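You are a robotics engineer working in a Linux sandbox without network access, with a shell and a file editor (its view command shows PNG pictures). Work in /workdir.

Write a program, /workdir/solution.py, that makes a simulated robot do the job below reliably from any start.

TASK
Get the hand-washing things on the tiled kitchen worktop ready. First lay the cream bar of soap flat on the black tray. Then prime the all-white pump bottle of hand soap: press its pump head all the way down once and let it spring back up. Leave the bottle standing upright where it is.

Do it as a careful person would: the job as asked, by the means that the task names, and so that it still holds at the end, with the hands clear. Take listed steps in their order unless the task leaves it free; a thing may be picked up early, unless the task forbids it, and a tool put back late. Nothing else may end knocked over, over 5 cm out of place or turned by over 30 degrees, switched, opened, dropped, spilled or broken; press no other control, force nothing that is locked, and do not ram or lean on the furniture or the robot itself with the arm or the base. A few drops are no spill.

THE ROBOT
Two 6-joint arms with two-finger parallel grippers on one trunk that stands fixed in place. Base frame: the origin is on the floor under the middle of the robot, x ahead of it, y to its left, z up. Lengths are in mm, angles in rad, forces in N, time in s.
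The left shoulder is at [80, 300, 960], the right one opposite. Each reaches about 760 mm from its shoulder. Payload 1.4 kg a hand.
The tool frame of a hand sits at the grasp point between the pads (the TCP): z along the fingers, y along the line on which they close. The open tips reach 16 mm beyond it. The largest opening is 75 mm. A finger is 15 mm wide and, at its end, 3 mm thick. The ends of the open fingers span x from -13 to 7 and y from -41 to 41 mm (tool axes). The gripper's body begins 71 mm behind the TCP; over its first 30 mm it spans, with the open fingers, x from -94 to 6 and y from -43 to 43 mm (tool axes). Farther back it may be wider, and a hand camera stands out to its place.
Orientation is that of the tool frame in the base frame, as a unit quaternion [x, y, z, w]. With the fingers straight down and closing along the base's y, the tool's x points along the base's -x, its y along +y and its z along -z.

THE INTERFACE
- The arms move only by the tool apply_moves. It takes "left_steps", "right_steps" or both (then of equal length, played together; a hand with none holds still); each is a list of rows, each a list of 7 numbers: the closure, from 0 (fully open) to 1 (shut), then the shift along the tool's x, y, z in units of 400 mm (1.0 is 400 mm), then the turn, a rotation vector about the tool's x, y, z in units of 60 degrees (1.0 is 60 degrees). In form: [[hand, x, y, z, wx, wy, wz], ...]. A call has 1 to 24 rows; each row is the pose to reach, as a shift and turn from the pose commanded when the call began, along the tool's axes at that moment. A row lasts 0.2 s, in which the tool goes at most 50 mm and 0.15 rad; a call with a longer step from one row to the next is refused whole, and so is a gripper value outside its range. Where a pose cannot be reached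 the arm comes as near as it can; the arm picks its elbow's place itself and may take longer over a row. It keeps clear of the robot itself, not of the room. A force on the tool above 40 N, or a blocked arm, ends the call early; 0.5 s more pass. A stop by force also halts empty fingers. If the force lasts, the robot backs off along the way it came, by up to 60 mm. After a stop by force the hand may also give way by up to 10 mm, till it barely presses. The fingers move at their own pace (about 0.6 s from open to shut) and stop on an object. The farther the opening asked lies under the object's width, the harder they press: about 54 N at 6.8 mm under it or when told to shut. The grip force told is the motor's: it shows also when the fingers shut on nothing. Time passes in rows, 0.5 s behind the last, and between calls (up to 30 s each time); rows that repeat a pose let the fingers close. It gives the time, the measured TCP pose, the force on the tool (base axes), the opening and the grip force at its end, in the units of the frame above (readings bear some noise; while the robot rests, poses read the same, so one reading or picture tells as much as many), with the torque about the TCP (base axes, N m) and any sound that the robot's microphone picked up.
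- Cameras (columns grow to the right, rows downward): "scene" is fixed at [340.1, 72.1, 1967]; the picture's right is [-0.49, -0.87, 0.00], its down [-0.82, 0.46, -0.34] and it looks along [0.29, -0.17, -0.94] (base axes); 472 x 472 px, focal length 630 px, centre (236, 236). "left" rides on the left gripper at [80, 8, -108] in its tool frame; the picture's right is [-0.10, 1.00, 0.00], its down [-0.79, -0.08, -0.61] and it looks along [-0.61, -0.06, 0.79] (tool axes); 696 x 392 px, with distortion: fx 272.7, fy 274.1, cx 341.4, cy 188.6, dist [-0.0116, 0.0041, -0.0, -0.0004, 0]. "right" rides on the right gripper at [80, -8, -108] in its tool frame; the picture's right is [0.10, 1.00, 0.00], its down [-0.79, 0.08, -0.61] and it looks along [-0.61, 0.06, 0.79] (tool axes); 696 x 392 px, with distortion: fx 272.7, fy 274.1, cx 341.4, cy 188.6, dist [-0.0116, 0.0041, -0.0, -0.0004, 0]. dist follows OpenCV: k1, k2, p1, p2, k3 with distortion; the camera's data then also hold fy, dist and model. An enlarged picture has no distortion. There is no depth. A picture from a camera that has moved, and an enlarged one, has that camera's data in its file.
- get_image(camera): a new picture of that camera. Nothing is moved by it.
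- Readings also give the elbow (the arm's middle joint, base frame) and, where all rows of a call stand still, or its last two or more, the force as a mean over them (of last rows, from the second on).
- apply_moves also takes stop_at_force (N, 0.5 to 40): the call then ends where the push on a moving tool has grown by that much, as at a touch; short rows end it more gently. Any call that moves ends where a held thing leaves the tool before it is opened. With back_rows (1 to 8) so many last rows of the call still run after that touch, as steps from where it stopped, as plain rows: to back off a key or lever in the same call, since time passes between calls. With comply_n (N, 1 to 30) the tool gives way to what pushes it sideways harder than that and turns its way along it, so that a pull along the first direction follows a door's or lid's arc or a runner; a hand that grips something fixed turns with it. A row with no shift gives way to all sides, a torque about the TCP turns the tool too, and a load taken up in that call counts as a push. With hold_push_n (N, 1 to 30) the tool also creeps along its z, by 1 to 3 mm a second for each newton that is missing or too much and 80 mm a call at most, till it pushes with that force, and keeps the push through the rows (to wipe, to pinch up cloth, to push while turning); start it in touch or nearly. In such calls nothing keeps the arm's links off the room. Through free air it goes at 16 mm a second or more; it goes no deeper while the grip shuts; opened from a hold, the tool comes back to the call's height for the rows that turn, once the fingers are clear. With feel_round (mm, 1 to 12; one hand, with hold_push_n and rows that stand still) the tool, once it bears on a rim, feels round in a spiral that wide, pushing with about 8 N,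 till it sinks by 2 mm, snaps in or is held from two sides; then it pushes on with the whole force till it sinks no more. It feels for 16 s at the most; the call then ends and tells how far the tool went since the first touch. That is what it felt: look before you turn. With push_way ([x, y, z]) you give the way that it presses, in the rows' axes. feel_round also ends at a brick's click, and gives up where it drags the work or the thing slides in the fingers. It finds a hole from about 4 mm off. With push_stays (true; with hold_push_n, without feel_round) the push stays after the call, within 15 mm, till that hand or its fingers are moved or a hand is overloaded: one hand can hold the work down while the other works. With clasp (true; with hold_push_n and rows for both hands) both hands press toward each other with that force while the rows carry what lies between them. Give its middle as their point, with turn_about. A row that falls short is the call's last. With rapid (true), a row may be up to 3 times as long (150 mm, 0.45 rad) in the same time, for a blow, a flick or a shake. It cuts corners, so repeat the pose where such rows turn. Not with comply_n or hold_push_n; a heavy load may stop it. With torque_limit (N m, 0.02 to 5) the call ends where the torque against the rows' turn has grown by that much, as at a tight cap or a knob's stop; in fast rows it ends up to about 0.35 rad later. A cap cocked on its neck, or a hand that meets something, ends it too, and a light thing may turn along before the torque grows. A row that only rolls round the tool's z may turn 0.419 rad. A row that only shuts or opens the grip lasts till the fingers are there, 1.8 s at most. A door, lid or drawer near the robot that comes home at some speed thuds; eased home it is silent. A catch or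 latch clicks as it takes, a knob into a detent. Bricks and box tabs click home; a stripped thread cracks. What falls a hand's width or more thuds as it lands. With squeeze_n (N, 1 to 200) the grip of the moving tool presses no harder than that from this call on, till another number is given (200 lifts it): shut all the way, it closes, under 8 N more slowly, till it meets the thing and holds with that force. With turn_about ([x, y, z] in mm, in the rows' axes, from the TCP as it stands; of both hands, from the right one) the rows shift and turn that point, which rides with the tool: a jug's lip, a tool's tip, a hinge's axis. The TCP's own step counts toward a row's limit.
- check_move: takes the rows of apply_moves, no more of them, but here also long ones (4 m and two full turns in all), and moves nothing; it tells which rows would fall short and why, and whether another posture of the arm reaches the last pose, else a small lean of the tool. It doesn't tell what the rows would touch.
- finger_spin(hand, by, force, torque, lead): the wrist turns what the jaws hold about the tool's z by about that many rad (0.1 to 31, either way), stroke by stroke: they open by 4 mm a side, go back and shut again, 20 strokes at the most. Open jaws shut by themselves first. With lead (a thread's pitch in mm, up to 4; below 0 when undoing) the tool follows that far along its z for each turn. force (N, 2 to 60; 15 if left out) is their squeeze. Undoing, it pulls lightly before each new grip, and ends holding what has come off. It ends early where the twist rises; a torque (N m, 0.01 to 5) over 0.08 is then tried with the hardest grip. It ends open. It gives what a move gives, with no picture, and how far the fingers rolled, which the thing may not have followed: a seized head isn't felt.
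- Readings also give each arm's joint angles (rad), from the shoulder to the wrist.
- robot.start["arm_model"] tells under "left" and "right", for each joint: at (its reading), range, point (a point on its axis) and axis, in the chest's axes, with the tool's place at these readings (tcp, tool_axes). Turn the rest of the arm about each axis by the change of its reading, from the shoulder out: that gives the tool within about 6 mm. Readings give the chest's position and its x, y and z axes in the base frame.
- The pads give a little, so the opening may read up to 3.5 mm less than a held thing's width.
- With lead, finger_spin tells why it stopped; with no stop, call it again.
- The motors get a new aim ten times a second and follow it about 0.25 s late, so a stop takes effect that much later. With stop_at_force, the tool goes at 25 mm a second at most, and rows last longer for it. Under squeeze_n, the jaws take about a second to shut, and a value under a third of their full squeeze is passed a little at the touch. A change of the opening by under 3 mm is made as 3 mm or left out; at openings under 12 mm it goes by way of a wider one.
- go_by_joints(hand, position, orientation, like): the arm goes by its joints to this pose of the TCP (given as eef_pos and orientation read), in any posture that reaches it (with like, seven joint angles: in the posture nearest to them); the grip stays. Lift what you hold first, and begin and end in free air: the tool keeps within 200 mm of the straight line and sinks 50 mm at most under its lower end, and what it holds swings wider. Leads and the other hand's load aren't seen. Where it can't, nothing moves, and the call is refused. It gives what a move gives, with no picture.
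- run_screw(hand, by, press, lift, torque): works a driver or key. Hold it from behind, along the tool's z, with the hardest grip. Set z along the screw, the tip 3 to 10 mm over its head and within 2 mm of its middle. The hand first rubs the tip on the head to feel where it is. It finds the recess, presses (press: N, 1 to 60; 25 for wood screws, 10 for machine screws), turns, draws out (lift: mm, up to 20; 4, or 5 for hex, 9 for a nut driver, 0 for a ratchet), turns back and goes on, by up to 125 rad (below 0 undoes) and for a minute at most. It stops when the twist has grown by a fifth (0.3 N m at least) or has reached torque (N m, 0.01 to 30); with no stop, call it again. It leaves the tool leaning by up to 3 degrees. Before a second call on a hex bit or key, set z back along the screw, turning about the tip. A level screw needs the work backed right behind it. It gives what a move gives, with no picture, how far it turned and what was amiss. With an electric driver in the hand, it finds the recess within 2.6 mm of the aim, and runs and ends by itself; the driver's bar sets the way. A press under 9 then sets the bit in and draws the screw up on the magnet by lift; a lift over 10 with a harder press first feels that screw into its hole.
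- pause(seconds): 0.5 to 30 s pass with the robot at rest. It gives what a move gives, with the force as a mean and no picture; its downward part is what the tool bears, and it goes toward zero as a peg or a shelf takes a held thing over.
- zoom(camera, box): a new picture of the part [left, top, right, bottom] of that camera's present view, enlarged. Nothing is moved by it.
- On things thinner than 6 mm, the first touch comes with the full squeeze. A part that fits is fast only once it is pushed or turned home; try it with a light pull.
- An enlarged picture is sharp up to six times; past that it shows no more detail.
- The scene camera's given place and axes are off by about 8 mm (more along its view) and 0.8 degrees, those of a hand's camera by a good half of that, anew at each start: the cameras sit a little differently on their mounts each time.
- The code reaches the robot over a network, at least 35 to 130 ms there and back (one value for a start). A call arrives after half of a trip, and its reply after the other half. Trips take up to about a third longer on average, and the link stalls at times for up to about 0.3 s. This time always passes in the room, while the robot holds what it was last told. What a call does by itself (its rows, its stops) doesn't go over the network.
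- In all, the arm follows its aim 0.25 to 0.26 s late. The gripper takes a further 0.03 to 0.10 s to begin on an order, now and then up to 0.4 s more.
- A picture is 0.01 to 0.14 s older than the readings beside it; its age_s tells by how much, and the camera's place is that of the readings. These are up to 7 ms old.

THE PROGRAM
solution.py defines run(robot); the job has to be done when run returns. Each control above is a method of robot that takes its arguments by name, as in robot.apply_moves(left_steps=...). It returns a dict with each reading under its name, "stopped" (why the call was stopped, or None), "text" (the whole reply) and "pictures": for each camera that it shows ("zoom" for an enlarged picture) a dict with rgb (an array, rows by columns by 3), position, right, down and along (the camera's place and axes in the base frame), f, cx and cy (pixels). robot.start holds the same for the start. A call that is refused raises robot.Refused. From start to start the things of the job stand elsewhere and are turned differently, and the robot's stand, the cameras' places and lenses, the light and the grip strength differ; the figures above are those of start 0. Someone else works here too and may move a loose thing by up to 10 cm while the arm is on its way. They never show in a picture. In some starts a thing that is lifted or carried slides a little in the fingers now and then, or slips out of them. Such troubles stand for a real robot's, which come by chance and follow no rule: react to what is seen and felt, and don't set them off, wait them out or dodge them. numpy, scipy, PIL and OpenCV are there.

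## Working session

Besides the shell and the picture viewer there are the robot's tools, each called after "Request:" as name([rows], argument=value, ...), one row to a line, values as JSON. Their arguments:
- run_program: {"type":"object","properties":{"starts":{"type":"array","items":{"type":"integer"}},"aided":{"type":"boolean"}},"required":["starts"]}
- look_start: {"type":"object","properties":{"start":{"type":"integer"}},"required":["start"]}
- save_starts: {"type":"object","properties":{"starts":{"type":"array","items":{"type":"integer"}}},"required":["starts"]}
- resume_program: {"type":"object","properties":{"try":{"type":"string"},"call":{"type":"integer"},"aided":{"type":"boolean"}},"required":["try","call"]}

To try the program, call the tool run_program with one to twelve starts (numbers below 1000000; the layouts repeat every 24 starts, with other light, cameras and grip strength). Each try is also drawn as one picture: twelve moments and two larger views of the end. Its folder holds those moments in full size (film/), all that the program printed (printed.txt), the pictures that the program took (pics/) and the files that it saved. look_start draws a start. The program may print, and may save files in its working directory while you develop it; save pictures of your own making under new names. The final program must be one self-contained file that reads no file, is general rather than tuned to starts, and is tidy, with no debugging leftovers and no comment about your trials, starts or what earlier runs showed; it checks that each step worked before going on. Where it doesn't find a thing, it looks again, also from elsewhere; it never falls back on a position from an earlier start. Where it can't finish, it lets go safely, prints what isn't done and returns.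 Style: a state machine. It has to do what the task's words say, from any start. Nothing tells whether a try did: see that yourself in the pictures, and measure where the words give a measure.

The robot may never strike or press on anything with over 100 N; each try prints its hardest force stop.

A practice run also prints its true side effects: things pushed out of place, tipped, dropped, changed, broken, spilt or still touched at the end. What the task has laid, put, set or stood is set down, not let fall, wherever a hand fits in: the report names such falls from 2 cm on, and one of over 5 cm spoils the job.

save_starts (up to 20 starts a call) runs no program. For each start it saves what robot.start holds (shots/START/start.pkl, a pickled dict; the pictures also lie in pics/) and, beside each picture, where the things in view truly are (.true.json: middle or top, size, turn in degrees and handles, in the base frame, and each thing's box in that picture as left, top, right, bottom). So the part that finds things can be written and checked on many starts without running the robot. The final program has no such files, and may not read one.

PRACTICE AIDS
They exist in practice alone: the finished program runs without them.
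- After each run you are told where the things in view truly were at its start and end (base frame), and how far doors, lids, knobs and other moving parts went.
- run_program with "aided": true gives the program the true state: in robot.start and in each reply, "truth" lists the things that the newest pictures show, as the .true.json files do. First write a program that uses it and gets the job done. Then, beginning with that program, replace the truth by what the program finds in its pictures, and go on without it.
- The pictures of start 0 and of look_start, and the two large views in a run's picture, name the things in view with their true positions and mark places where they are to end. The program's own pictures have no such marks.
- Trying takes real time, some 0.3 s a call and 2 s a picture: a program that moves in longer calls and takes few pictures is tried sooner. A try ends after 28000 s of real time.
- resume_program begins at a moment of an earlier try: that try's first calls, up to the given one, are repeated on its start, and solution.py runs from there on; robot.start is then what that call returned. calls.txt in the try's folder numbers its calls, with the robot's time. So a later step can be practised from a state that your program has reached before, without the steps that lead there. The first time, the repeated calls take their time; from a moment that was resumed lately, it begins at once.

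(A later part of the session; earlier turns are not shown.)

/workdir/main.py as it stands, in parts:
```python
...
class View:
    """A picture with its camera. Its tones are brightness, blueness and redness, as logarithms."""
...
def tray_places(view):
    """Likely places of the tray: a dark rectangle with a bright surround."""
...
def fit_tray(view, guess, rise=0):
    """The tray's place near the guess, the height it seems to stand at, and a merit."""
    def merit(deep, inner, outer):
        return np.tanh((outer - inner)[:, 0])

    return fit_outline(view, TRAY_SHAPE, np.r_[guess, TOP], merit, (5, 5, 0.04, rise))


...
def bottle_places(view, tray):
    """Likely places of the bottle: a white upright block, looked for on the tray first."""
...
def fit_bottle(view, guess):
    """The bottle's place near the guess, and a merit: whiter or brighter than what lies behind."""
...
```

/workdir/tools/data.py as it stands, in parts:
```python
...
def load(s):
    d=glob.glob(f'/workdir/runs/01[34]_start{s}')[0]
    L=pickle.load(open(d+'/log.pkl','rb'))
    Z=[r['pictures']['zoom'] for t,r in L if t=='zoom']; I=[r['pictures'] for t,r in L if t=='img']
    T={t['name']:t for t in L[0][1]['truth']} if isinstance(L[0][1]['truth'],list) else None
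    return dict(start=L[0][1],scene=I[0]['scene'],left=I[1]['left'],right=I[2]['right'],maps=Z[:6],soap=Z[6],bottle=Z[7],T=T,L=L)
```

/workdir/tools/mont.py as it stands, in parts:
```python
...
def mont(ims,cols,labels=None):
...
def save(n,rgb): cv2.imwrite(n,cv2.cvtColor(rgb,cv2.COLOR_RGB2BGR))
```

```bash
cd /workdir; cat parts/p5*.py
```

```text
# ---------------------------------------------------------------- keeping clear

def both(a, b):
    """Signed distance from a solid bounded by two distances that stand square to each other."""
    return np.hypot(np.maximum(a, 0), np.maximum(b, 0)) + np.minimum(np.maximum(a, b), 0)


@dataclass
class Layout:
    """Where the things are, each as (x, y, yaw), and the height of what the soap lies on."""
    tray: np.ndarray
    bottle: np.ndarray
    soap: np.ndarray = None
    soap_base: float = TOP

    def off_tray(self, points):
        return outside(local(self.tray, points), TRAY_HALF, TRAY_CORNER)

    def off_bottle(self, points):
        return outside(local(self.bottle, points), BOTTLE_HALF, 7)

    def gap(self, points, touching=()):
        """How far these points are from all things but those named, less a margin for each."""
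        z = points[..., 2]
        tray, axis = self.off_tray(points), np.linalg.norm(points[..., :2] - self.bottle[:2], axis=-1)
        gaps = {'top': both(FRONT - 20 - points[..., 0], z - TOP) - 1,
                'floor': both(tray, z - TRAY_FLOOR) - 1,
                'rim': both(np.abs(tray + 3) - 3, z - TRAY_RIM) - 2,
                'bottle': both(self.off_bottle(points), z - TRAY_FLOOR - BOTTLE_HEIGHT - 10) - 10,
                'pump': both(axis - SPOUT - 4, np.abs(z - HEAD + 15) - 15) - 8}
        if self.soap is not None:
            gaps['soap'] = both(outside(local(self.soap, points), SOAP_HALF - 9, 1),
                                np.abs(z - self.soap_base - SOAP_HEIGHT / 2) - 3) - 9 - 4
        return np.min([gap for name, gap in gaps.items() if name not in touching], 0)

    def clearance(self, arm, poses, balls, touching=()):
        """The least gap of the hand and the forearm in each of these poses."""
        p, R, joints, _ = arm.kinematics.chain(arm.joints(poses))
        shares = np.linspace(0.4, 1, 4)[:, None]
        forearm = joints[..., 2:3, :] * (1 - shares) + joints[..., 3:4, :] * shares
        centres = np.concatenate([p[..., None, :] + balls[:, :3] @ transposed(R), forearm], -2) + arm.base_offset()
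        return (self.gap(centres, touching) - np.r_[balls[:, 3], np.full(4, FOREARM_RADIUS)]).min(-1)


def soap_outline(places):
    corners = outline(SOAP_HALF, SOAP_CORNER, steps=3)
    return placed(np.asarray(places)[..., None, :], np.r_[corners, (corners[2::3] + np.roll(corners[::3], -1, 0)) / 2])


def strain(arm, poses):
    """A cost for poses near the end of the arm's reach; infinite beyond it."""
    slack = arm.kinematics.slack(arm.joints(poses))
    return np.where(slack > 0.04, 14 * np.maximum(0.24 - slack, 0), np.inf)


def cheapest(costs, further, batch=100):
    """The index and total of the least cost, with further(indices) added to it; or (None, inf)."""
    order = np.argsort(costs)[:np.isfinite(costs).sum()]
    best, least = None, np.inf
    for first in range(0, len(order), batch):
        indices = order[first:first + batch]
        if costs[indices[0]] >= least:
            break
        totals = costs[indices] + further(indices)
        if totals.min() < least:
            best, least = indices[totals.argmin()], totals.min()
    return best, least


def crowding(clearance, wanted):
    return np.where(clearance >= 0, 3 * np.maximum(1 - clearance / wanted, 0), np.inf)


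LOW_THINGS = ['top', 'floor', 'rim', 'soap']
SWINGS = np.radians([0, -4, 4])
DISTANCES = np.arange(780, 399, -20)


def withdrawn(arm, poses, distance, swing=0.0):
    """The poses drawn in toward the shoulder to at most this distance, and swung round it."""
    bearing = arm.kinematics.bearing(poses) + swing
    points = np.minimum(arm.kinematics.distance(poses), distance)[..., None] * level(bearing)
    return poses_at(points + arm.kinematics.base * [1, 1, 0] + poses[..., :3] * UP,
                    poses[..., 3] + swing, poses[..., 4], poses[..., 5])


def way_out(arm, layout, poses, balls):
    """The gap to the bottle in the best lane by which the hand can be drawn in from each of these poses."""
    lanes = withdrawn(arm, poses[:, None, None], DISTANCES, SWINGS[:, None])
    return layout.clearance(arm, lanes, balls, LOW_THINGS).min(-1).max(-1)


def find_route(arm, layout, goal, hold=None):
    """Poses that lead the hand to the goal round the bottle; with the soap, low and over the worktop."""
    start, balls = arm.pose(), hand_balls(arm.opening) if hold is None else hold.balls(arm.opening)
    distance, rise, first, last = combinations(DISTANCES, [0] if hold else [0, 25, 60, 120], SWINGS, SWINGS)
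    legs = [withdrawn(arm, raised(end, rise), limit, swing) for end, limit, swing in
            ((start, np.inf, first), (start, distance, first), (goal, distance, last), (goal, np.inf, last))]
    routes = np.stack(np.broadcast_arrays(start, *legs, goal), 1)
    least_gap = min(layout.clearance(arm, np.array([start, goal]), balls, LOW_THINGS).min(), 0) - 1

    def further(k):
        poses = np.array([line(route, 14) for route in routes[k]])
        apart = np.min([np.linalg.norm(poses[..., :3] - end[:3], axis=-1) for end in (start, goal)], 0)
        beside = layout.clearance(arm, poses, balls, LOW_THINGS)
        gaps = beside if hold else layout.clearance(arm, poses, balls)
        costs = np.maximum(np.minimum(0.5 * apart, 15 if hold else 30) - gaps, 0).max(1)
        if hold:
            costs += np.clip(np.minimum(FRONT - poses[..., 0], layout.off_tray(poses) + 10), 0, 30).max(1)
        stretched = (arm.kinematics.slack(arm.joints(poses)) < 0) & (apart > 20)
        return np.where((beside < least_gap).any(1), np.inf, costs + 30 * stretched.any(1))

    best, _ = cheapest(np.linalg.norm(np.diff(routes[..., :3], axis=1), axis=-1).sum(1) / 100, further, 40)
    if best is None:
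        raise Trouble(f'there is no way for the {arm.hand} arm')
    return routes[best, 1:]


# ---------------------------------------------------------------- planning the moves

LOOKOUT_BOXES = [[left, 0, left + 300, 170] for left in (60, 198, 336)]


def plan_lookouts(arm):
    """Poses before the worktop's edge from which the hand's camera looks over it, under the fingers."""
    tips = [[FRONT - 50, y * np.sign(arm.kinematics.base[1]), TOP + 190] for y in (220, 80)]
    return poses_at(np.array(tips), arm.kinematics.bearing(np.array(tips)), 32 * DEG)


def plan_survey(arm, layout, tiles):
    """Poses well clear of everything from which the hand's camera sees many tiles, the best first."""
    bearing, distance, tilt = combinations(np.arange(-45, 46, 5) * DEG, np.arange(500, 621, 20), np.radians([25, 35]))
    tips = arm.kinematics.base * [1, 1, 0] + distance[:, None] * level(bearing) + (TOP + 75) * UP
    poses = poses_at(tips, bearing, tilt)
    poses = poses[(strain(arm, poses) == 0) & (layout.clearance(arm, poses, hand_balls(OPENING)) > 45)]
    points = tiles.points[::12, ::12].reshape(-1, 3)
    points = points[tiles.room(points) > 15]
    counts = []
    for p, R in zip(*tool_frame(poses)):
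        view = arm.first_view.moved(p + R @ arm.camera_place, R @ arm.first_view.R)
        counts.append(tiles.in_sight(view, points).sum())
    return poses[np.argsort(counts)[::-1]]


@dataclass
class Hold:
    """How the soap is held: the fingers' tilt, and their tips' place along it and above its underside."""
    tilt: float
    along: float
    cost: float
    height: float = 5.0

    def poses(self, places, base, skew=0.0, lean=0.0):
        """The poses that hold the soap at these places; their yaw points away from the arm."""
        tips = placed(places, np.array([self.along, 0, self.height])) + np.multiply.outer(base, UP)
        return poses_at(tips, places[..., 2] + skew, self.tilt + lean)

    def balls(self, opening):
        """The hand with the soap in it."""
        soap = np.transpose(combinations([-25, 0, 25], [-12, 12], [12])) - [self.along, 0, self.height]
        return np.r_[hand_balls(opening), np.c_[soap @ attitude(0, self.tilt) + TIP, np.full(6, 13)]]


HOLDS = [Hold(36 * DEG, -3, 0), Hold(28 * DEG, -3, 0), Hold(42 * DEG, -4, 0.5), Hold(20 * DEG, -2, 1),
         Hold(46 * DEG, -8, 2), Hold(48 * DEG, -14, 4), Hold(49 * DEG, -19, 7)]


def drawn_back(poses, distance):
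    """The poses drawn back along the fingers."""
    back = -distance * tool_frame(poses)[1][..., 2]
    return poses + np.concatenate([back, 0 * back], -1)


def plan_grasp(arm, layout, hold):
    """The pose in which this arm takes the soap with this hold, and its cost."""
    bearing = arm.kinematics.bearing(layout.soap)
    skew, rise = combinations(np.radians([0, -6, 6, -12, 12]), [0, 3, 6, 10, 14])
    place = np.r_[layout.soap[:2], bearing + half_turns(layout.soap[2] - bearing)]
    poses = hold.poses(np.tile(place, (len(skew), 1)), layout.soap_base + rise, skew)
    balls = hand_balls(OPENING)

    def further(k):
        gaps = [layout.clearance(arm, drawn_back(poses[k], back), balls, ['soap']) for back in (0, 20, 50)]
        lane = way_out(arm, layout, raised(poses[k], 30), hold.balls(OPENING))
        return crowding(np.min(gaps, 0), 1) + crowding(lane, 8)

    costs = hold.cost + (skew / (7 * DEG)) ** 2 + rise + strain(arm, poses)
    on_rim = np.ptp(np.sign(layout.off_tray(soap_outline(place)) + 3)) > 0
    best, cost = cheapest(np.where(on_rim | (rise <= 3), costs, np.inf), further)
    return (None if best is None else poses[best]), cost


def plan_put(arm, layout, hold, places, base, costs):
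    """The best of these places to lay the held soap down at: the pose, the place and the cost."""
    options = [(0, 0), (0, 3), (4, 0), (4, 4), (7, 5), (9, 9)]
    lean, rise = np.repeat(options, len(places), 0).T
    places, costs = np.tile(places, (len(options), 1)), np.tile(costs, len(options))
    poses = hold.poses(places, base + rise, lean=lean * DEG)
    opening = 2 * SOAP_HALF[1] + LEEWAY - 1

    def further(k):
        gaps = [layout.clearance(arm, moved, hand_balls(opening), ['soap', 'floor'])
                for moved in (poses[k], raised(poses[k], 30), drawn_back(poses[k], 50))]
        costs = crowding(np.min(gaps, 0), 3)
        free = np.isfinite(costs)
        costs[free] += crowding(way_out(arm, layout, raised(poses[k][free], 30), hold.balls(opening)), 8)
        return costs

    best, cost = cheapest(costs + 0.7 * lean + 0.5 * rise + strain(arm, raised(poses, 10)), further)
    return (None, None, cost) if best is None else (poses[best], places[best], cost)


def places_before(arm, points, turns):
    """Soap places at these points, turned by each of these angles from the arm's bearing."""
    yaws = arm.kinematics.bearing(points)[:, None] + turns
    return np.c_[np.repeat(points[:, :2], len(turns), 0), yaws.ravel()]


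def plan_put_on_tray(arm, layout, hold):
    points = placed(layout.tray, np.transpose(combinations(np.arange(-117, 118, 6), np.arange(-66, 67, 4), [0])))
    places = places_before(arm, points[arm.kinematics.distance(points) < 750], np.arange(-40, 41, 10) * DEG)
    edges = soap_outline(places)
    inside = -layout.off_tray(edges).max(-1, initial=-np.inf) - TRAY_WALL
    apart = layout.off_bottle(edges).min(-1, initial=np.inf)
    costs = np.maximum(20 - inside, 0) ** 2 / 25 + np.maximum(40 - apart, 0) ** 2 / 130
    costs += np.linalg.norm(places[:, :2] - layout.soap[:2], axis=1) / 200
    usable = (inside > 2) & (apart > 6)
    return plan_put(arm, layout, hold, places[usable], TRAY_FLOOR, costs[usable])


class Handiness:
    """Judges how well the soap lies for being taken: in mm beyond an easy reach, so less is better."""
    TURNS = np.arange(0, 91, 5) * DEG

    def __init__(self, arms, layout, tiles):
        self.arms, self.layout, self.tiles = arms, layout, tiles
        tray_costs = [min(hold.cost + plan_put_on_tray(arm, layout, hold)[2] for hold in HOLDS[2::2]) for arm in arms]
        if not np.isfinite(min(tray_costs)):
            raise OutOfReach('no place on the tray is within reach')
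        self.placers = [arm for arm, cost in zip(arms, tray_costs) if cost <= min(tray_costs) + 6]
        kinematics, distances = arms[0].kinematics, np.arange(350, 760, 2.0)
        turns, distance = np.meshgrid(self.TURNS, distances, indexing='ij')
        places = np.dstack([kinematics.base[0] + distance, kinematics.base[1] + 0 * distance, turns])
        slack = kinematics.slack(kinematics.inverse(*tool_frame(HOLDS[4].poses(places, TOP))))
        self.reach = np.where(slack > 0.1, distance, distances[0]).max(1)

    def overreach(self, arm, places):
        """How far the soap lies beyond where this arm takes it easily, turned as it is."""
        turned = np.abs(half_turns(places[..., 2] - arm.kinematics.bearing(places)))
        return arm.kinematics.distance(places) - np.interp(turned, self.TURNS, self.reach)

    def hindrance(self, arm, places):
        """How much the tray is in the way of the hand, which lies low on the arm's side of the soap."""
        hand = places - 110 * level(arm.kinematics.bearing(places))
        return np.clip(70 - self.layout.off_tray(hand), 0, 60) * np.clip(self.overreach(arm, places) / 80, 0.2, 1)

    def room(self, places):
        """How far the soap lies from the tray and from the ends of the tiles."""
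        edges = soap_outline(places)
        return np.minimum(self.tiles.room(edges), self.layout.off_tray(edges)).min(-1)

    def __call__(self, places, arms):
        costs = [np.maximum(self.overreach(arm, places), -35) + self.hindrance(arm, places)
                 + 12 * (arm not in self.placers) for arm in arms]
        beside_tray = self.layout.off_tray(soap_outline(places)).min(-1)
        return np.min(costs, 0) + np.maximum(25 - beside_tray, 0)


def plan_put_on_tiles(arm, layout, hold, handiness):
    """A place on the tiles from which an arm that reaches the tray can take the soap."""
    points = np.transpose(combinations(np.arange(FRONT + 30, 700, 10), np.arange(-330, 330, 10), [0]))
    places = places_before(arm, points, np.arange(-60, 61, 10) * DEG)
    room = handiness.room(places)
    places, room = places[room > 8], room[room > 8]
    costs = (handiness(places, handiness.placers) + 35) / 5 + np.maximum(25 - room, 0) / 5
    costs += np.linalg.norm(places[:, :2] - layout.soap[:2], axis=1) / 200
    return plan_put(arm, layout, hold, places, TOP, costs)


DRAG_FORCE = 4.5
DRAG_LENGTHS = np.arange(20, 161, 10.0)


def top_edges(soap):
    """Points along the four rounded edges of the soap's top, and the headings in which they face."""
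    half = SOAP_HALF - 7.5
    sides = [(k * np.pi / 2, half[k % 2], along) for k in range(4)
             for along in np.linspace(-1, 1, 15 if k % 2 else 5) * (half[1 - k % 2] - 7)]
    facing, out, along = np.transpose(sides)
    points = apply(turn(2, facing), np.c_[out, along, np.full(len(out), TOP + SOAP_HEIGHT)])
    return placed(soap, points), facing + soap[2]


def hooks(arm, layout):
    """Poses with the lower of the shut fingers sloping down over a far edge of the soap.

    Gives the poses, the points of the edge, the headings in which those face, and costs.
    """
    points, facings = top_edges(layout.soap)
    edge, swing, tilt, roll, beyond = combinations(range(len(points)), np.arange(-28, 29, 7) * DEG,
                                                   np.arange(54, 75, 2) * DEG, np.radians([-84, 84]), [16, 11, 7])
    heading = arm.kinematics.bearing(layout.soap) + swing
    contact = np.c_[np.full(len(edge), UNDERSIDE), -np.sign(roll) * (1.4 + TAPER * beyond), TIP[2] - beyond]
    poses = poses_at(points[edge] + apply(attitude(heading, tilt, roll), TIP - contact), heading, tilt, roll)
    across = np.cos(facings[edge] - heading)
    slope = (np.pi / 2 - tilt - TAPER) / np.maximum(across, 0.3)
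    costs = (np.maximum(0.33 - slope, 0) / 0.06) ** 2 + ((16 - beyond) / 3) ** 2 + 6 * (1 - across) + strain(arm, poses)
    usable = (across > 0.35) & np.isfinite(costs)
    return poses[usable], points[edge][usable], facings[edge][usable], costs[usable]


def plan_drag(arm, layout, handiness):
    """The drag that leaves the soap handiest: first pose, last pose and cost."""
    soap, balls = layout.soap, hand_balls(0)
    poses, points, facings, costs = hooks(arm, layout)
    usable = layout.clearance(arm, raised(poses, -3), balls, ['soap']) >= 0
    poses, points, facings, costs = poses[usable], points[usable], facings[usable], costs[usable]
    headings = np.arange(0, 360, 10) * DEG
    shifts = DRAG_LENGTHS[:, None] * level(headings)[:, None]
    cramped = np.maximum.accumulate(np.maximum(min(handiness.room(soap) - 1, 10) - handiness.room(soap + shifts), 0), 1)
    outcomes = handiness(soap + shifts, handiness.arms) + 10 * cramped + 0.06 * DRAG_LENGTHS
    outcomes[outcomes > max(handiness(soap, handiness.arms) - 5, 30)] = np.inf
    slant = np.abs((headings - facings[:, None]) % (2 * np.pi) - np.pi)
    aside = local(np.c_[np.tile(soap[:2], (len(headings), 1)), headings], points[:, None])[..., 1]
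    costs = np.where(slant < 36 * DEG, costs[:, None] + (slant / (12 * DEG)) ** 2 + (aside / 8) ** 2, np.inf)
    costs = 2 * costs[..., None] + outcomes

    def ends(k):
        hook, heading, length = np.unravel_index(k, costs.shape)
        return poses[hook], poses[hook] + np.pad(shifts[heading, length], [(0, 0)] * np.ndim(k) + [(0, 3)])

    def further(k):
        first, last = ends(k)
        way = first + np.multiply.outer(np.linspace(0, 1, 7), last - first)
        costs = 2 * crowding(layout.clearance(arm, raised(way, -3), balls, ['soap']).min(0), 6)
        costs += np.where(np.isfinite(strain(arm, way)).all(0), 0, np.inf)
        free = np.isfinite(costs)
        for end in first[free], last[free]:
            costs[free] += crowding(way_out(arm, layout, raised(end, 20), balls), 8)
        return costs

    best, cost = cheapest(costs.ravel(), further, 300)
    return (None, None, cost) if best is None else (*ends(best), cost)


def press_force(arm, q, contact):
    """The force to press with: as much as any pump needs, as far as the soft wrist can give it.

    A wrist that stays 0.45 rad from its aim counts as blocked; it goes near that only where force is scarce.
    """
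    per_newton = np.abs(arm.kinematics.give(q, 1.0, contact)[..., 3])
    return np.minimum(PRESS_FORCE, np.interp(per_newton, [0.016, 0.025], [0.40, 0.44]) / per_newton)


def plan_press(arm, layout, head):
    """The pose with the fingers lying flat across the pump head, and its cost.

    The nearer the wrist is to the pump, the harder the hand can press; so the fingers reach
    well past the head, and come from the side if the arm is long enough for that.
    """
    swing, tilt, beyond = combinations(np.arange(-55, 56, 5), np.arange(88, 97, 2), np.arange(0, 39, 2))
    contact = np.c_[np.full(len(tilt), UNDERSIDE), 0 * tilt, TIP[2] - beyond]
    heading = arm.kinematics.bearing(head) + swing * DEG
    poses = poses_at(head + apply(attitude(heading, tilt * DEG), TIP - contact), heading, tilt * DEG)
    poses = raised(poses, PUMP_RADIUS * np.abs(tilt - 90) * DEG)
    weak = (PRESS_FORCE - press_force(arm, arm.joints(poses), contact)) ** 2 / 7
    costs = weak + (swing / 50) ** 2 + ((tilt - 88) / 6) ** 2 + ((beyond - 30) / 16) ** 2
    costs += strain(arm, raised(poses, 8))
    balls = hand_balls(PRESS_OPENING)

    def further(k):
        stops = raised(poses[k], -PUMP_STROKE), raised(drawn_back(poses[k], 110), 15)
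        gaps = [layout.clearance(arm, stop, balls, ['pump']) for stop in stops]
        return crowding(np.min(gaps, 0), 15) + strain(arm, stops[1])

    best, cost = cheapest(costs, further)
    return (None if best is None else poses[best]), cost
```

```bash
cd /workdir; cat runs/046_start123/calls.txt | cut -c1-150; cat tools/mont.py; cat tools/data.py; cat tools/ed.py; cat build.sh final.py; cat tools/sol_dev.py; ls tools
```

```text
1 1.4 s apply_moves
2 2.7 s go_by_joints
3 2.9 s get_image
4 4.3 s go_by_joints
5 4.4 s get_image
6 4.7 s get_image
7 5.3 s zoom
8 5.5 s get_image
9 6.6 s zoom
10 6.9 s zoom
11 7.3 s zoom
12 7.6 s zoom
13 7.7 s zoom
14 7.9 s zoom
15 8.0 s zoom
16 8.2 s zoom
17 8.3 s zoom
18 11.3 s apply_moves
19 11.4 s get_image
20 12.0 s zoom
21 12.1 s zoom
22 12.2 s zoom
23 14.9 s apply_moves
24 15.0 s get_image
25 15.6 s zoom
26 15.8 s zoom
27 15.9 s zoom
import pickle,sys,numpy as np,cv2
def mont(ims,cols,labels=None):
    h=max(i.shape[0] for i in ims); w=max(i.shape[1] for i in ims)
    rows=(len(ims)+cols-1)//cols
    M=np.zeros((rows*h,cols*w,3),np.uint8)
    for k,i in enumerate(ims):
        i=np.ascontiguousarray(i).copy()
        if labels: cv2.putText(i,str(labels[k]),(4,18),0,0.6,(255,0,255),2)
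        M[k//cols*h:k//cols*h+i.shape[0],k%cols*w:k%cols*w+i.shape[1]]=i
    return M
def save(n,rgb): cv2.imwrite(n,cv2.cvtColor(rgb,cv2.COLOR_RGB2BGR))
import pickle,glob,numpy as np
def load(s):
    d=glob.glob(f'/workdir/runs/01[34]_start{s}')[0]
    L=pickle.load(open(d+'/log.pkl','rb'))
    Z=[r['pictures']['zoom'] for t,r in L if t=='zoom']; I=[r['pictures'] for t,r in L if t=='img']
    T={t['name']:t for t in L[0][1]['truth']} if isinstance(L[0][1]['truth'],list) else None
    return dict(start=L[0][1],scene=I[0]['scene'],left=I[1]['left'],right=I[2]['right'],maps=Z[:6],soap=Z[6],bottle=Z[7],T=T,L=L)
def sub(path, old, new):
    path='/workdir/parts/'+{1:'p1_base',2:'p2_vision',3:'p3_tiles',4:'p4_arm',5:'p5_plan',6:'p6_job'}[path]+'.py' if isinstance(path,int) else path
    s=open(path).read()
    assert s.count(old)==1, (path, s.count(old), old)
    open(path,'w').write(s.replace(old,new))
def cut(path, first, nxt, new):
    """replace from the text `first` up to (not including) `nxt`"""
    path='/workdir/parts/'+{1:'p1_base',2:'p2_vision',3:'p3_tiles',4:'p4_arm',5:'p5_plan',6:'p6_job'}[path]+'.py' if isinstance(path,int) else path
    s=open(path).read()
    assert s.count(first)==1, (path, s.count(first), first)
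    a=s.index(first); b=len(s) if nxt is None else s.index(nxt,a+1)
    open(path,'w').write(s[:a]+new+s[b:])
cd /workdir && cat parts/p*.py > main.py
"""main.py without the development notes -> solution.py"""
import re,ast
s=open('/workdir/main.py').read()
s=s.replace("def note(*a):\n    pass\n\n\n","")
s=re.sub(r'(?m)^ +note\(.*\n','',s)
assert not re.search(r'(?<![.\w])note\((?!self)',s)
tree=ast.parse(s)
names={n.id for n in ast.walk(tree) if isinstance(n,ast.Name) and isinstance(n.ctx,ast.Load)}|{n.attr for n in ast.walk(tree) if isinstance(n,ast.Attribute)}
for n in ast.walk(tree):
    if isinstance(n,(ast.FunctionDef,ast.ClassDef)) and n.name not in names and not n.name.startswith('__'): print('unused',n.name)
    if isinstance(n,ast.FunctionDef):
        load={m.id for m in ast.walk(n) if isinstance(m,ast.Name) and isinstance(m.ctx,ast.Load)}
        for m in ast.walk(n):
            if isinstance(m,ast.Name) and isinstance(m.ctx,ast.Store) and m.id not in load and m.id!='_': print('unused local',n.name,m.id)
for n in tree.body:
    if isinstance(n,ast.Assign) and isinstance(n.targets[0],ast.Name) and n.targets[0].id not in names: print('unused',n.targets[0].id)
print('long lines',[i+1 for i,l in enumerate(s.split('\n')) if len(l)>120],'total',s.count('\n'))
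open('/workdir/solution.py','w').write(s)
import sys
sys.path.insert(0,'/workdir')
import dev
def run(robot):
    dev.run(robot)
a_.py
after.py
blk.py
blk2.py
cal.py
data.py
dragtest.py
e1.py
e_.py
ed.py
exp_press.py
far9.py
ffit.py
fitjoint.py
fric.py
ftest.py
lag.npy
lag2.py
lagfit.py
lay.py
layouts.pkl
lg.py
mont.py
off.py
ov.py
plantest.py
presstest.py
pumpset.pkl
pumpset.py
pumptest.py
pumpview.py
pushfit.py
pushset.pkl
pushtest.py
puttest.py
pv.py
reach.py
regtest.py
sag.py
soap.npy
soapcand.py
soapfit.pkl
soapfit.py
soapneg.py
soapset.pkl
soapset.py
soaptest.py
sol_dev.py
sp.py
summ.py
t1.py
vtest.py
```

View /workdir/runs/046_start123/pics/008_scene.png

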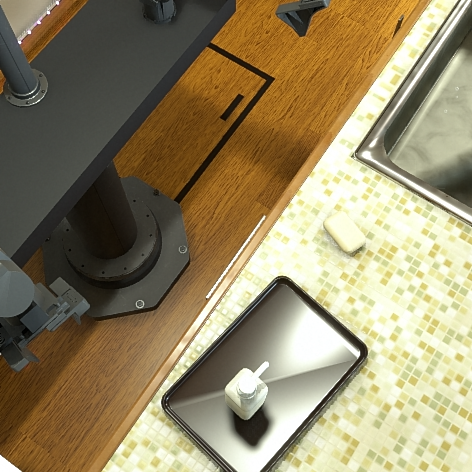

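```bash
cd /workdir/tools; cat ../runs/046_start123/pics/009_zoom.json; cat > rp.py <<'E'
import json,cv2,numpy as np,sys,glob
sys.path.insert(0,'/workdir')
def pic(path):
    j=json.load(open(path[:-4]+'.json'))
    j['rgb']=cv2.cvtColor(cv2.imread(path),cv2.COLOR_BGR2RGB)
    return j
E
python3 - <<'E'
from rp import *
from mont import *
d='/workdir/runs/046_start123/pics/'
ims=[pic(d+f'{k:03d}_zoom.png')['rgb'] for k in (7,9,10,11)]
print([i.shape for i in ims])
save('/workdir/view/a.png',mont([cv2.resize(i,(512,512)) for i in ims],2))
E
ls ../shots | head -80; ls ../shots/$(ls ../shots | head -1) ../shots/$(ls ../shots | head -1)/pics
```

```text
{"position": [701.5, -375.0, 1934.5], "right": [0.8287, 0.5597, 0.0], "down": [0.5229, -0.7743, -0.3564], "along": [-0.1995, 0.2954, -0.9343], "f": 2531.4, "cx": 171.6, "cy": -449.4, "age_s": 0.039}[(472, 472, 3), (472, 472, 3), (472, 472, 3), (472, 472, 3)]
0
1
10
11
12
13
14
15
16
17
18
19
2
20
21
22
23
24
25
26
27
28
29
3
30
31
32
33
34
35
36
37
38
39
4
5
6
7
8
9
../shots/0:
pics
start.pkl

../shots/0/pics:
000_left.json
000_left.png
000_left.true.json
000_right.json
000_right.png
000_right.true.json
000_scene.json
000_scene.png
000_scene.true.json
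```

View /workdir/view/a.png

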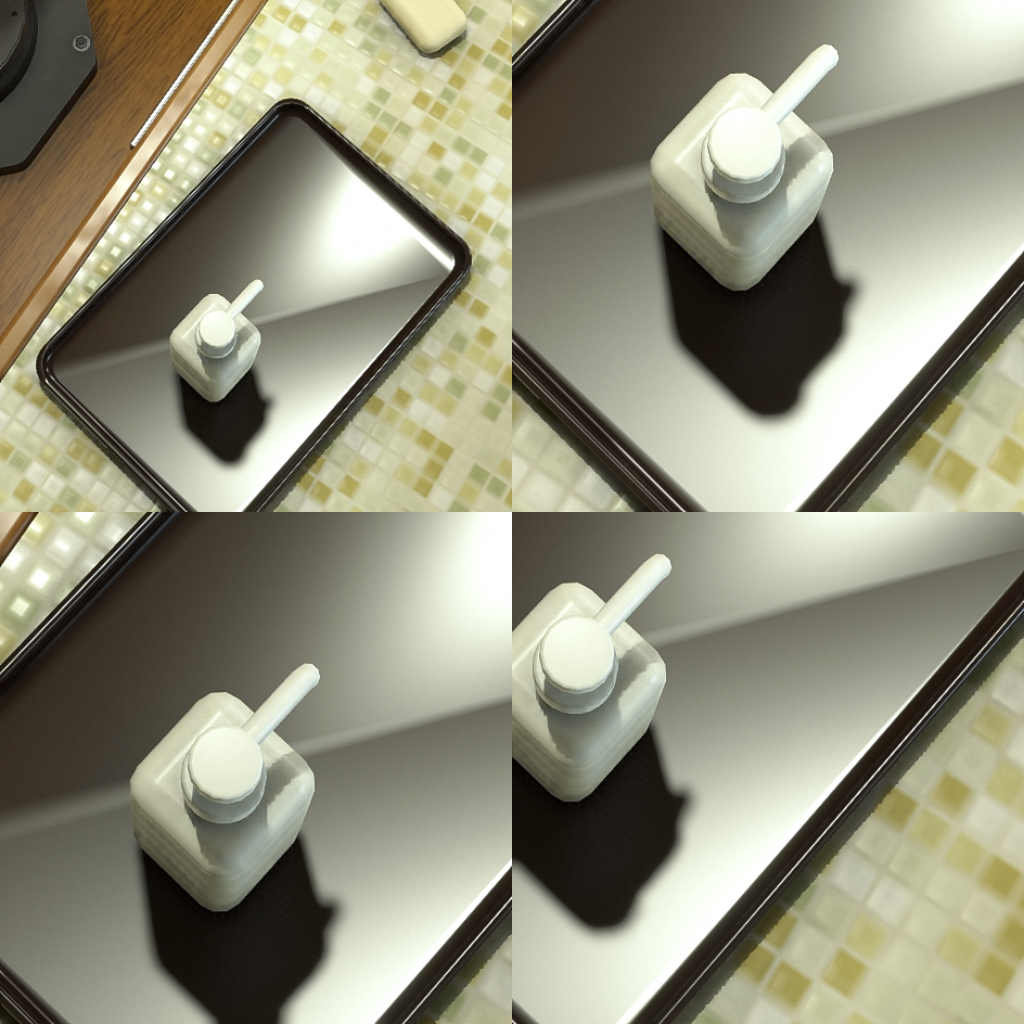

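```bash
cd /workdir/tools; cat vtest.py | head -60; cat ../shots/0/pics/000_scene.true.json | head -c 1500; python3 - <<'E'
from rp import *
import main as M
d='/workdir/runs/046_start123/pics/'
v=M.View(pic(d+'008_scene.png'))
for s,g in M.tray_places(v): print(s,g,M.fit_tray(v,g))
tray=M.fit_tray(v,M.tray_places(v)[0][1])[0]
print(M.fit_tray(M.View(pic(d+'007_zoom.png')),tray,rise=15))
B=M.bottle_places(v,tray)
for k,(s,g) in zip((9,10,11),B): print(s,g,M.fit_bottle(M.View(pic(d+f'{k:03d}_zoom.png')),g))
print(B[3:])
E
```

```text
import sys,time; sys.path[:0]=['/workdir','/workdir/tools']
from main import *; from data import *; from mont import *
np.set_printoptions(precision=1,suppress=True,linewidth=200)
def draw(pic,view,shape,place,base,col=(255,0,0)):
    im=pic if isinstance(pic,np.ndarray) else pic['rgb'].copy()
    for u in silhouette(view,shape,place,base)[0]: cv2.circle(im,tuple(int(round(x)) for x in u),1,col,-1)
    return im
if __name__=='__main__':
  A=[];B=[]
  for s in range(24):
    d=load(s); v=View(d['scene']); T=d['T']; t0=time.time()
    tr,mt=fit_tray(v,tray_places(v)[0]); t1=time.time()
    sp=soap_places(v); vs=View(d['soap']); so,ms,fl=fit_soap(vs,sp[0],TOP); t2=time.time()
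    bp=bottle_places(v); vb=View(d['bottle']); bo,mb=fit_bottle(vb,bp[0],TRAY_FLOOR); t3=time.time()
    tt=T['lacquer tray']; ts=T['bar of soap']; hb=np.array(T['hand soap pump']['handles'][0][:2]); sp_=np.array(T['hand soap pump']['centre'][:2])-hb
    e=tr[:2]-tt['centre'][:2]
    print(s,'tray',e,'%.1f %.2f'%(half_turns(tr[2]-tt['yaw']*DEG)/DEG,mt),'| soap',so[:2]-ts['centre'][:2]-e,so[:2]-sp[0][:2],'%.1f %.2f %.3f'%(half_turns(so[2]-ts['yaw']*DEG)/DEG,ms,fl),'| bottle',bo[:2]-hb-e,bo[:2]-bp[0][:2],'%.0f %.2f'%(((bo[2]-tt["yaw"]*DEG)/DEG+45)%90-45,mb),np.array([t1-t0,t2-t1,t3-t2]))
    rs=lambda i: cv2.resize(i,(300,300),interpolation=cv2.INTER_AREA)
    A.append(rs(draw(d['soap'],vs,SOAP_SHAPE,so,TOP))); B.append(draw(d['bottle'],vb,BOTTLE_SHAPE,bo,TRAY_FLOOR)[60:440,60:440])
  save('view/a.png',mont(A,6)); save('view/b.png',mont(B[:12],4))
{"time_s": 0.0, "things": [{"name": "bar of soap", "centre": [654.0, 75.0, 892.0], "size": [75.0, 48.0, 24.0], "yaw": -56.0, "tilt": 0, "foot_top_z": [880.0, 904.0], "box": [121, 281, 161, 326]}, {"name": "tea tray", "top": [729.0, -204.0, 885.0], "size": [290.0, 190.0], "yaw": 86.0}, {"name": "hand soap pump", "centre": [732.0, -162.0, 1050.0], "handles": [[732.0, -154.0, 1057.0]], "moves": "slides", "axis": [0.0, 0.0, -1.0], "now": -0.0, "shut_open": [0.0, 13.0], "box": [223, 160, 254, 179]}, {"name": "left burner knob", "centre": [507.0, -430.0, 780.0], "handles": [[500.0, -430.0, 780.0]], "moves": "turns", "axis": [1.0, 0.0, 0.0], "pivot": [515.0, -430.0, 780.0], "now": -0.0, "shut_open": [0.0, 150.0]}, {"name": "rear burner knob", "centre": [507.0, -430.0, 700.0], "handles": [[500.0, -430.0, 700.0]], "moves": "turns", "axis": [1.0, 0.0, 0.0], "pivot": [515.0, -430.0, 700.0], "now": 0.0, "shut_open": [0.0, 150.0]}, {"name": "lacquer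 tray", "centre": [729.0, -204.0, 889.0], "size": [300.0, 200.0, 18.0], "yaw": 86.0, "tilt": 0, "foot_top_z": [880.0, 898.0], "box": [164, 127, 346, 275]}, {"name": "hand soap bottle", "centre": [732.0, -154.0, 957.0], "size": [50.0, 50.0, 144.0], "yaw": -3.0, "tilt": 0, "foot_top_z": [885.0, 1029.0], "box": [213, 170, 248, 223]}, {"name": "chopstick drawer", "centre": [702.0, -61.0, 767.0], "handles": [[482.0, -40.0, 785.0]], "moves": "slides", "axis": [-1.0, 0.0, 0.0], "now": 0.0, "shut_open": [0.0, 400.0], "box": [116, 288, 349, 423]}, {"nam0.6087539 [ 652.        -220.           1.3962634] (array([ 655.37471214, -220.13649522,    1.40870396]), np.float64(880.0), np.float64(0.5322306752204895))
0.35181072 [ 584.         -176.            1.67551608] (array([ 587.57414545, -175.82379188,    1.67807367]), np.float64(880.0), np.float64(0.055429425090551376))
(array([ 656.70285579, -219.86240684,    1.41028358]), np.float64(880.6218678626669), np.float64(0.5356420874595642))
0.9743431687355042 [ 650. -250.    0.] (array([ 6.44450300e+02, -2.65034095e+02, -1.40736673e-01]), np.float64(0.5054203429829994))
0.9724948883056641 [ 700. -330.    0.] (array([ 7.03410836e+02, -3.38355943e+02,  6.36518257e-01]), np.float64(0.14977710662210644))
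0.942189621925354 [ 715. -250.    0.] (array([ 711.40998212, -244.94995511,    1.41209188]), np.float64(0.33486381559576256))
[(np.float64(0.9301848888397217), array([ 690., -140.,    0.])), (np.float64(0.8543607473373414), array([ 635., -330.,    0.]))]
```

Request:
save_starts(starts=[1000,1001,1002,1003,1004,1005,1006,1007,1008,1009,1010,1011,1012,1013,1014,1015,1016,1017,1018,1019])

```text
shots/1000: start.pkl, pics/000_scene.true.json, pics/000_right.true.json, pics/000_left.true.json
shots/1001: start.pkl, pics/000_scene.true.json, pics/000_right.true.json, pics/000_left.true.json
shots/1002: start.pkl, pics/000_scene.true.json, pics/000_right.true.json, pics/000_left.true.json
shots/1003: start.pkl, pics/000_scene.true.json, pics/000_right.true.json, pics/000_left.true.json
shots/1004: start.pkl, pics/000_scene.true.json, pics/000_right.true.json, pics/000_left.true.json
shots/1005: start.pkl, pics/000_scene.true.json, pics/000_right.true.json, pics/000_left.true.json
shots/1006: start.pkl, pics/000_scene.true.json, pics/000_right.true.json, pics/000_left.true.json
shots/1007: start.pkl, pics/000_scene.true.json, pics/000_right.true.json, pics/000_left.true.json
shots/1008: start.pkl, pics/000_scene.true.json, pics/000_right.true.json, pics/000_left.true.json
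shots/1009: start.pkl, pics/000_scene.true.json, pics/000_right.true.json, pics/000_left.true.json
shots/1010: start.pkl, pics/000_scene.true.json, pics/000_right.true.json, pics/000_left.true.json
shots/1011: start.pkl, pics/000_scene.true.json, pics/000_right.true.json, pics/000_left.true.json
shots/1012: start.pkl, pics/000_scene.true.json, pics/000_right.true.json, pics/000_left.true.json
shots/1013: start.pkl, pics/000_scene.true.json, pics/000_right.true.json, pics/000_left.true.json
shots/1014: start.pkl, pics/000_scene.true.json, pics/000_right.true.json, pics/000_left.true.json
shots/1015: start.pkl, pics/000_scene.true.json, pics/000_right.true.json, pics/000_left.true.json
shots/1016: start.pkl, pics/000_scene.true.json, pics/000_right.true.json, pics/000_left.true.json
shots/1017: start.pkl, pics/000_scene.true.json, pics/000_right.true.json, pics/000_left.true.json
shots/1018: start.pkl, pics/000_scene.true.json, pics/000_right.true.json, pics/000_left.true.json
shots/1019: start.pkl, pics/000_scene.true.json, pics/000_right.true.json, pics/000_left.true.json
```

Request:
save_starts(starts=[1020,1021,1022,1023,1024,1025,1026,1027,1028,1029,1030,1031,1032,1033,1034,1035,1036,1037,1038,1039])

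```text
shots/1020: start.pkl, pics/000_scene.true.json, pics/000_right.true.json, pics/000_left.true.json
shots/1021: start.pkl, pics/000_scene.true.json, pics/000_right.true.json, pics/000_left.true.json
shots/1022: start.pkl, pics/000_scene.true.json, pics/000_right.true.json, pics/000_left.true.json
shots/1023: start.pkl, pics/000_scene.true.json, pics/000_right.true.json, pics/000_left.true.json
shots/1024: start.pkl, pics/000_scene.true.json, pics/000_right.true.json, pics/000_left.true.json
shots/1025: start.pkl, pics/000_scene.true.json, pics/000_right.true.json, pics/000_left.true.json
shots/1026: start.pkl, pics/000_scene.true.json, pics/000_right.true.json, pics/000_left.true.json
shots/1027: start.pkl, pics/000_scene.true.json, pics/000_right.true.json, pics/000_left.true.json
shots/1028: start.pkl, pics/000_scene.true.json, pics/000_right.true.json, pics/000_left.true.json
shots/1029: start.pkl, pics/000_scene.true.json, pics/000_right.true.json, pics/000_left.true.json
shots/1030: start.pkl, pics/000_scene.true.json, pics/000_right.true.json, pics/000_left.true.json
shots/1031: start.pkl, pics/000_scene.true.json, pics/000_right.true.json, pics/000_left.true.json
shots/1032: start.pkl, pics/000_scene.true.json, pics/000_right.true.json, pics/000_left.true.json
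shots/1033: start.pkl, pics/000_scene.true.json, pics/000_right.true.json, pics/000_left.true.json
shots/1034: start.pkl, pics/000_scene.true.json, pics/000_right.true.json, pics/000_left.true.json
shots/1035: start.pkl, pics/000_scene.true.json, pics/000_right.true.json, pics/000_left.true.json
shots/1036: start.pkl, pics/000_scene.true.json, pics/000_right.true.json, pics/000_left.true.json
shots/1037: start.pkl, pics/000_scene.true.json, pics/000_right.true.json, pics/000_left.true.json
shots/1038: start.pkl, pics/000_scene.true.json, pics/000_right.true.json, pics/000_left.true.json
shots/1039: start.pkl, pics/000_scene.true.json, pics/000_right.true.json, pics/000_left.true.json
```

Request:
save_starts(starts=[1040,1041,1042,1043,1044,1045,1046,1047,1048,1049,1050,1051,1052,1053,1054,1055,1056,1057,1058,1059])

```text
shots/1040: start.pkl, pics/000_scene.true.json, pics/000_right.true.json, pics/000_left.true.json
shots/1041: start.pkl, pics/000_scene.true.json, pics/000_right.true.json, pics/000_left.true.json
shots/1042: start.pkl, pics/000_scene.true.json, pics/000_right.true.json, pics/000_left.true.json
shots/1043: start.pkl, pics/000_scene.true.json, pics/000_right.true.json, pics/000_left.true.json
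shots/1044: start.pkl, pics/000_scene.true.json, pics/000_right.true.json, pics/000_left.true.json
shots/1045: start.pkl, pics/000_scene.true.json, pics/000_right.true.json, pics/000_left.true.json
shots/1046: start.pkl, pics/000_scene.true.json, pics/000_right.true.json, pics/000_left.true.json
shots/1047: start.pkl, pics/000_scene.true.json, pics/000_right.true.json, pics/000_left.true.json
shots/1048: start.pkl, pics/000_scene.true.json, pics/000_right.true.json, pics/000_left.true.json
shots/1049: start.pkl, pics/000_scene.true.json, pics/000_right.true.json, pics/000_left.true.json
shots/1050: start.pkl, pics/000_scene.true.json, pics/000_right.true.json, pics/000_left.true.json
shots/1051: start.pkl, pics/000_scene.true.json, pics/000_right.true.json, pics/000_left.true.json
shots/1052: start.pkl, pics/000_scene.true.json, pics/000_right.true.json, pics/000_left.true.json
shots/1053: start.pkl, pics/000_scene.true.json, pics/000_right.true.json, pics/000_left.true.json
shots/1054: start.pkl, pics/000_scene.true.json, pics/000_right.true.json, pics/000_left.true.json
shots/1055: start.pkl, pics/000_scene.true.json, pics/000_right.true.json, pics/000_left.true.json
shots/1056: start.pkl, pics/000_scene.true.json, pics/000_right.true.json, pics/000_left.true.json
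shots/1057: start.pkl, pics/000_scene.true.json, pics/000_right.true.json, pics/000_left.true.json
shots/1058: start.pkl, pics/000_scene.true.json, pics/000_right.true.json, pics/000_left.true.json
shots/1059: start.pkl, pics/000_scene.true.json, pics/000_right.true.json, pics/000_left.true.json
```

Request:
save_starts(starts=[1060,1061,1062,1063,1064,1065,1066,1067,1068,1069,1070,1071,1072,1073,1074,1075,1076,1077,1078,1079])

```text
shots/1060: start.pkl, pics/000_scene.true.json, pics/000_right.true.json, pics/000_left.true.json
shots/1061: start.pkl, pics/000_scene.true.json, pics/000_right.true.json, pics/000_left.true.json
shots/1062: start.pkl, pics/000_scene.true.json, pics/000_right.true.json, pics/000_left.true.json
shots/1063: start.pkl, pics/000_scene.true.json, pics/000_right.true.json, pics/000_left.true.json
shots/1064: start.pkl, pics/000_scene.true.json, pics/000_right.true.json, pics/000_left.true.json
shots/1065: start.pkl, pics/000_scene.true.json, pics/000_right.true.json, pics/000_left.true.json
shots/1066: start.pkl, pics/000_scene.true.json, pics/000_right.true.json, pics/000_left.true.json
shots/1067: start.pkl, pics/000_scene.true.json, pics/000_right.true.json, pics/000_left.true.json
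shots/1068: start.pkl, pics/000_scene.true.json, pics/000_right.true.json, pics/000_left.true.json
shots/1069: start.pkl, pics/000_scene.true.json, pics/000_right.true.json, pics/000_left.true.json
shots/1070: start.pkl, pics/000_scene.true.json, pics/000_right.true.json, pics/000_left.true.json
shots/1071: start.pkl, pics/000_scene.true.json, pics/000_right.true.json, pics/000_left.true.json
shots/1072: start.pkl, pics/000_scene.true.json, pics/000_right.true.json, pics/000_left.true.json
shots/1073: start.pkl, pics/000_scene.true.json, pics/000_right.true.json, pics/000_left.true.json
shots/1074: start.pkl, pics/000_scene.true.json, pics/000_right.true.json, pics/000_left.true.json
shots/1075: start.pkl, pics/000_scene.true.json, pics/000_right.true.json, pics/000_left.true.json
shots/1076: start.pkl, pics/000_scene.true.json, pics/000_right.true.json, pics/000_left.true.json
shots/1077: start.pkl, pics/000_scene.true.json, pics/000_right.true.json, pics/000_left.true.json
shots/1078: start.pkl, pics/000_scene.true.json, pics/000_right.true.json, pics/000_left.true.json
shots/1079: start.pkl, pics/000_scene.true.json, pics/000_right.true.json, pics/000_left.true.json
```

Request:
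save_starts(starts=[1080,1081,1082,1083,1084,1085,1086,1087,1088,1089,1090,1091,1092,1093,1094,1095,1096,1097,1098,1099])

```text
shots/1080: start.pkl, pics/000_scene.true.json, pics/000_right.true.json, pics/000_left.true.json
shots/1081: start.pkl, pics/000_scene.true.json, pics/000_right.true.json, pics/000_left.true.json
shots/1082: start.pkl, pics/000_scene.true.json, pics/000_right.true.json, pics/000_left.true.json
shots/1083: start.pkl, pics/000_scene.true.json, pics/000_right.true.json, pics/000_left.true.json
shots/1084: start.pkl, pics/000_scene.true.json, pics/000_right.true.json, pics/000_left.true.json
shots/1085: start.pkl, pics/000_scene.true.json, pics/000_right.true.json, pics/000_left.true.json
shots/1086: start.pkl, pics/000_scene.true.json, pics/000_right.true.json, pics/000_left.true.json
shots/1087: start.pkl, pics/000_scene.true.json, pics/000_right.true.json, pics/000_left.true.json
shots/1088: start.pkl, pics/000_scene.true.json, pics/000_right.true.json, pics/000_left.true.json
shots/1089: start.pkl, pics/000_scene.true.json, pics/000_right.true.json, pics/000_left.true.json
shots/1090: start.pkl, pics/000_scene.true.json, pics/000_right.true.json, pics/000_left.true.json
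shots/1091: start.pkl, pics/000_scene.true.json, pics/000_right.true.json, pics/000_left.true.json
shots/1092: start.pkl, pics/000_scene.true.json, pics/000_right.true.json, pics/000_left.true.json
shots/1093: start.pkl, pics/000_scene.true.json, pics/000_right.true.json, pics/000_left.true.json
shots/1094: start.pkl, pics/000_scene.true.json, pics/000_right.true.json, pics/000_left.true.json
shots/1095: start.pkl, pics/000_scene.true.json, pics/000_right.true.json, pics/000_left.true.json
shots/1096: start.pkl, pics/000_scene.true.json, pics/000_right.true.json, pics/000_left.true.json
shots/1097: start.pkl, pics/000_scene.true.json, pics/000_right.true.json, pics/000_left.true.json
shots/1098: start.pkl, pics/000_scene.true.json, pics/000_right.true.json, pics/000_left.true.json
shots/1099: start.pkl, pics/000_scene.true.json, pics/000_right.true.json, pics/000_left.true.json
```

Request:
save_starts(starts=[1100,1101,1102,1103,1104,1105,1106,1107,1108,1109,1110,1111,1112,1113,1114,1115,1116,1117,1118,1119])

```text
shots/1100: start.pkl, pics/000_scene.true.json, pics/000_right.true.json, pics/000_left.true.json
shots/1101: start.pkl, pics/000_scene.true.json, pics/000_right.true.json, pics/000_left.true.json
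shots/1102: start.pkl, pics/000_scene.true.json, pics/000_right.true.json, pics/000_left.true.json
shots/1103: start.pkl, pics/000_scene.true.json, pics/000_right.true.json, pics/000_left.true.json
shots/1104: start.pkl, pics/000_scene.true.json, pics/000_right.true.json, pics/000_left.true.json
shots/1105: start.pkl, pics/000_scene.true.json, pics/000_right.true.json, pics/000_left.true.json
shots/1106: start.pkl, pics/000_scene.true.json, pics/000_right.true.json, pics/000_left.true.json
shots/1107: start.pkl, pics/000_scene.true.json, pics/000_right.true.json, pics/000_left.true.json
shots/1108: start.pkl, pics/000_scene.true.json, pics/000_right.true.json, pics/000_left.true.json
shots/1109: start.pkl, pics/000_scene.true.json, pics/000_right.true.json, pics/000_left.true.json
shots/1110: start.pkl, pics/000_scene.true.json, pics/000_right.true.json, pics/000_left.true.json
shots/1111: start.pkl, pics/000_scene.true.json, pics/000_right.true.json, pics/000_left.true.json
shots/1112: start.pkl, pics/000_scene.true.json, pics/000_right.true.json, pics/000_left.true.json
shots/1113: start.pkl, pics/000_scene.true.json, pics/000_right.true.json, pics/000_left.true.json
shots/1114: start.pkl, pics/000_scene.true.json, pics/000_right.true.json, pics/000_left.true.json
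shots/1115: start.pkl, pics/000_scene.true.json, pics/000_right.true.json, pics/000_left.true.json
shots/1116: start.pkl, pics/000_scene.true.json, pics/000_right.true.json, pics/000_left.true.json
shots/1117: start.pkl, pics/000_scene.true.json, pics/000_right.true.json, pics/000_left.true.json
shots/1118: start.pkl, pics/000_scene.true.json, pics/000_right.true.json, pics/000_left.true.json
shots/1119: start.pkl, pics/000_scene.true.json, pics/000_right.true.json, pics/000_left.true.json
```

Request:
save_starts(starts=[1120,1121,1122,1123,1124,1125,1126,1127,1128,1129,1130,1131,1132,1133,1134,1135,1136,1137,1138,1139])

```text
shots/1120: start.pkl, pics/000_scene.true.json, pics/000_right.true.json, pics/000_left.true.json
shots/1121: start.pkl, pics/000_scene.true.json, pics/000_right.true.json, pics/000_left.true.json
shots/1122: start.pkl, pics/000_scene.true.json, pics/000_right.true.json, pics/000_left.true.json
shots/1123: start.pkl, pics/000_scene.true.json, pics/000_right.true.json, pics/000_left.true.json
shots/1124: start.pkl, pics/000_scene.true.json, pics/000_right.true.json, pics/000_left.true.json
shots/1125: start.pkl, pics/000_scene.true.json, pics/000_right.true.json, pics/000_left.true.json
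shots/1126: start.pkl, pics/000_scene.true.json, pics/000_right.true.json, pics/000_left.true.json
shots/1127: start.pkl, pics/000_scene.true.json, pics/000_right.true.json, pics/000_left.true.json
shots/1128: start.pkl, pics/000_scene.true.json, pics/000_right.true.json, pics/000_left.true.json
shots/1129: start.pkl, pics/000_scene.true.json, pics/000_right.true.json, pics/000_left.true.json
shots/1130: start.pkl, pics/000_scene.true.json, pics/000_right.true.json, pics/000_left.true.json
shots/1131: start.pkl, pics/000_scene.true.json, pics/000_right.true.json, pics/000_left.true.json
shots/1132: start.pkl, pics/000_scene.true.json, pics/000_right.true.json, pics/000_left.true.json
shots/1133: start.pkl, pics/000_scene.true.json, pics/000_right.true.json, pics/000_left.true.json
shots/1134: start.pkl, pics/000_scene.true.json, pics/000_right.true.json, pics/000_left.true.json
shots/1135: start.pkl, pics/000_scene.true.json, pics/000_right.true.json, pics/000_left.true.json
shots/1136: start.pkl, pics/000_scene.true.json, pics/000_right.true.json, pics/000_left.true.json
shots/1137: start.pkl, pics/000_scene.true.json, pics/000_right.true.json, pics/000_left.true.json
shots/1138: start.pkl, pics/000_scene.true.json, pics/000_right.true.json, pics/000_left.true.json
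shots/1139: start.pkl, pics/000_scene.true.json, pics/000_right.true.json, pics/000_left.true.json
```

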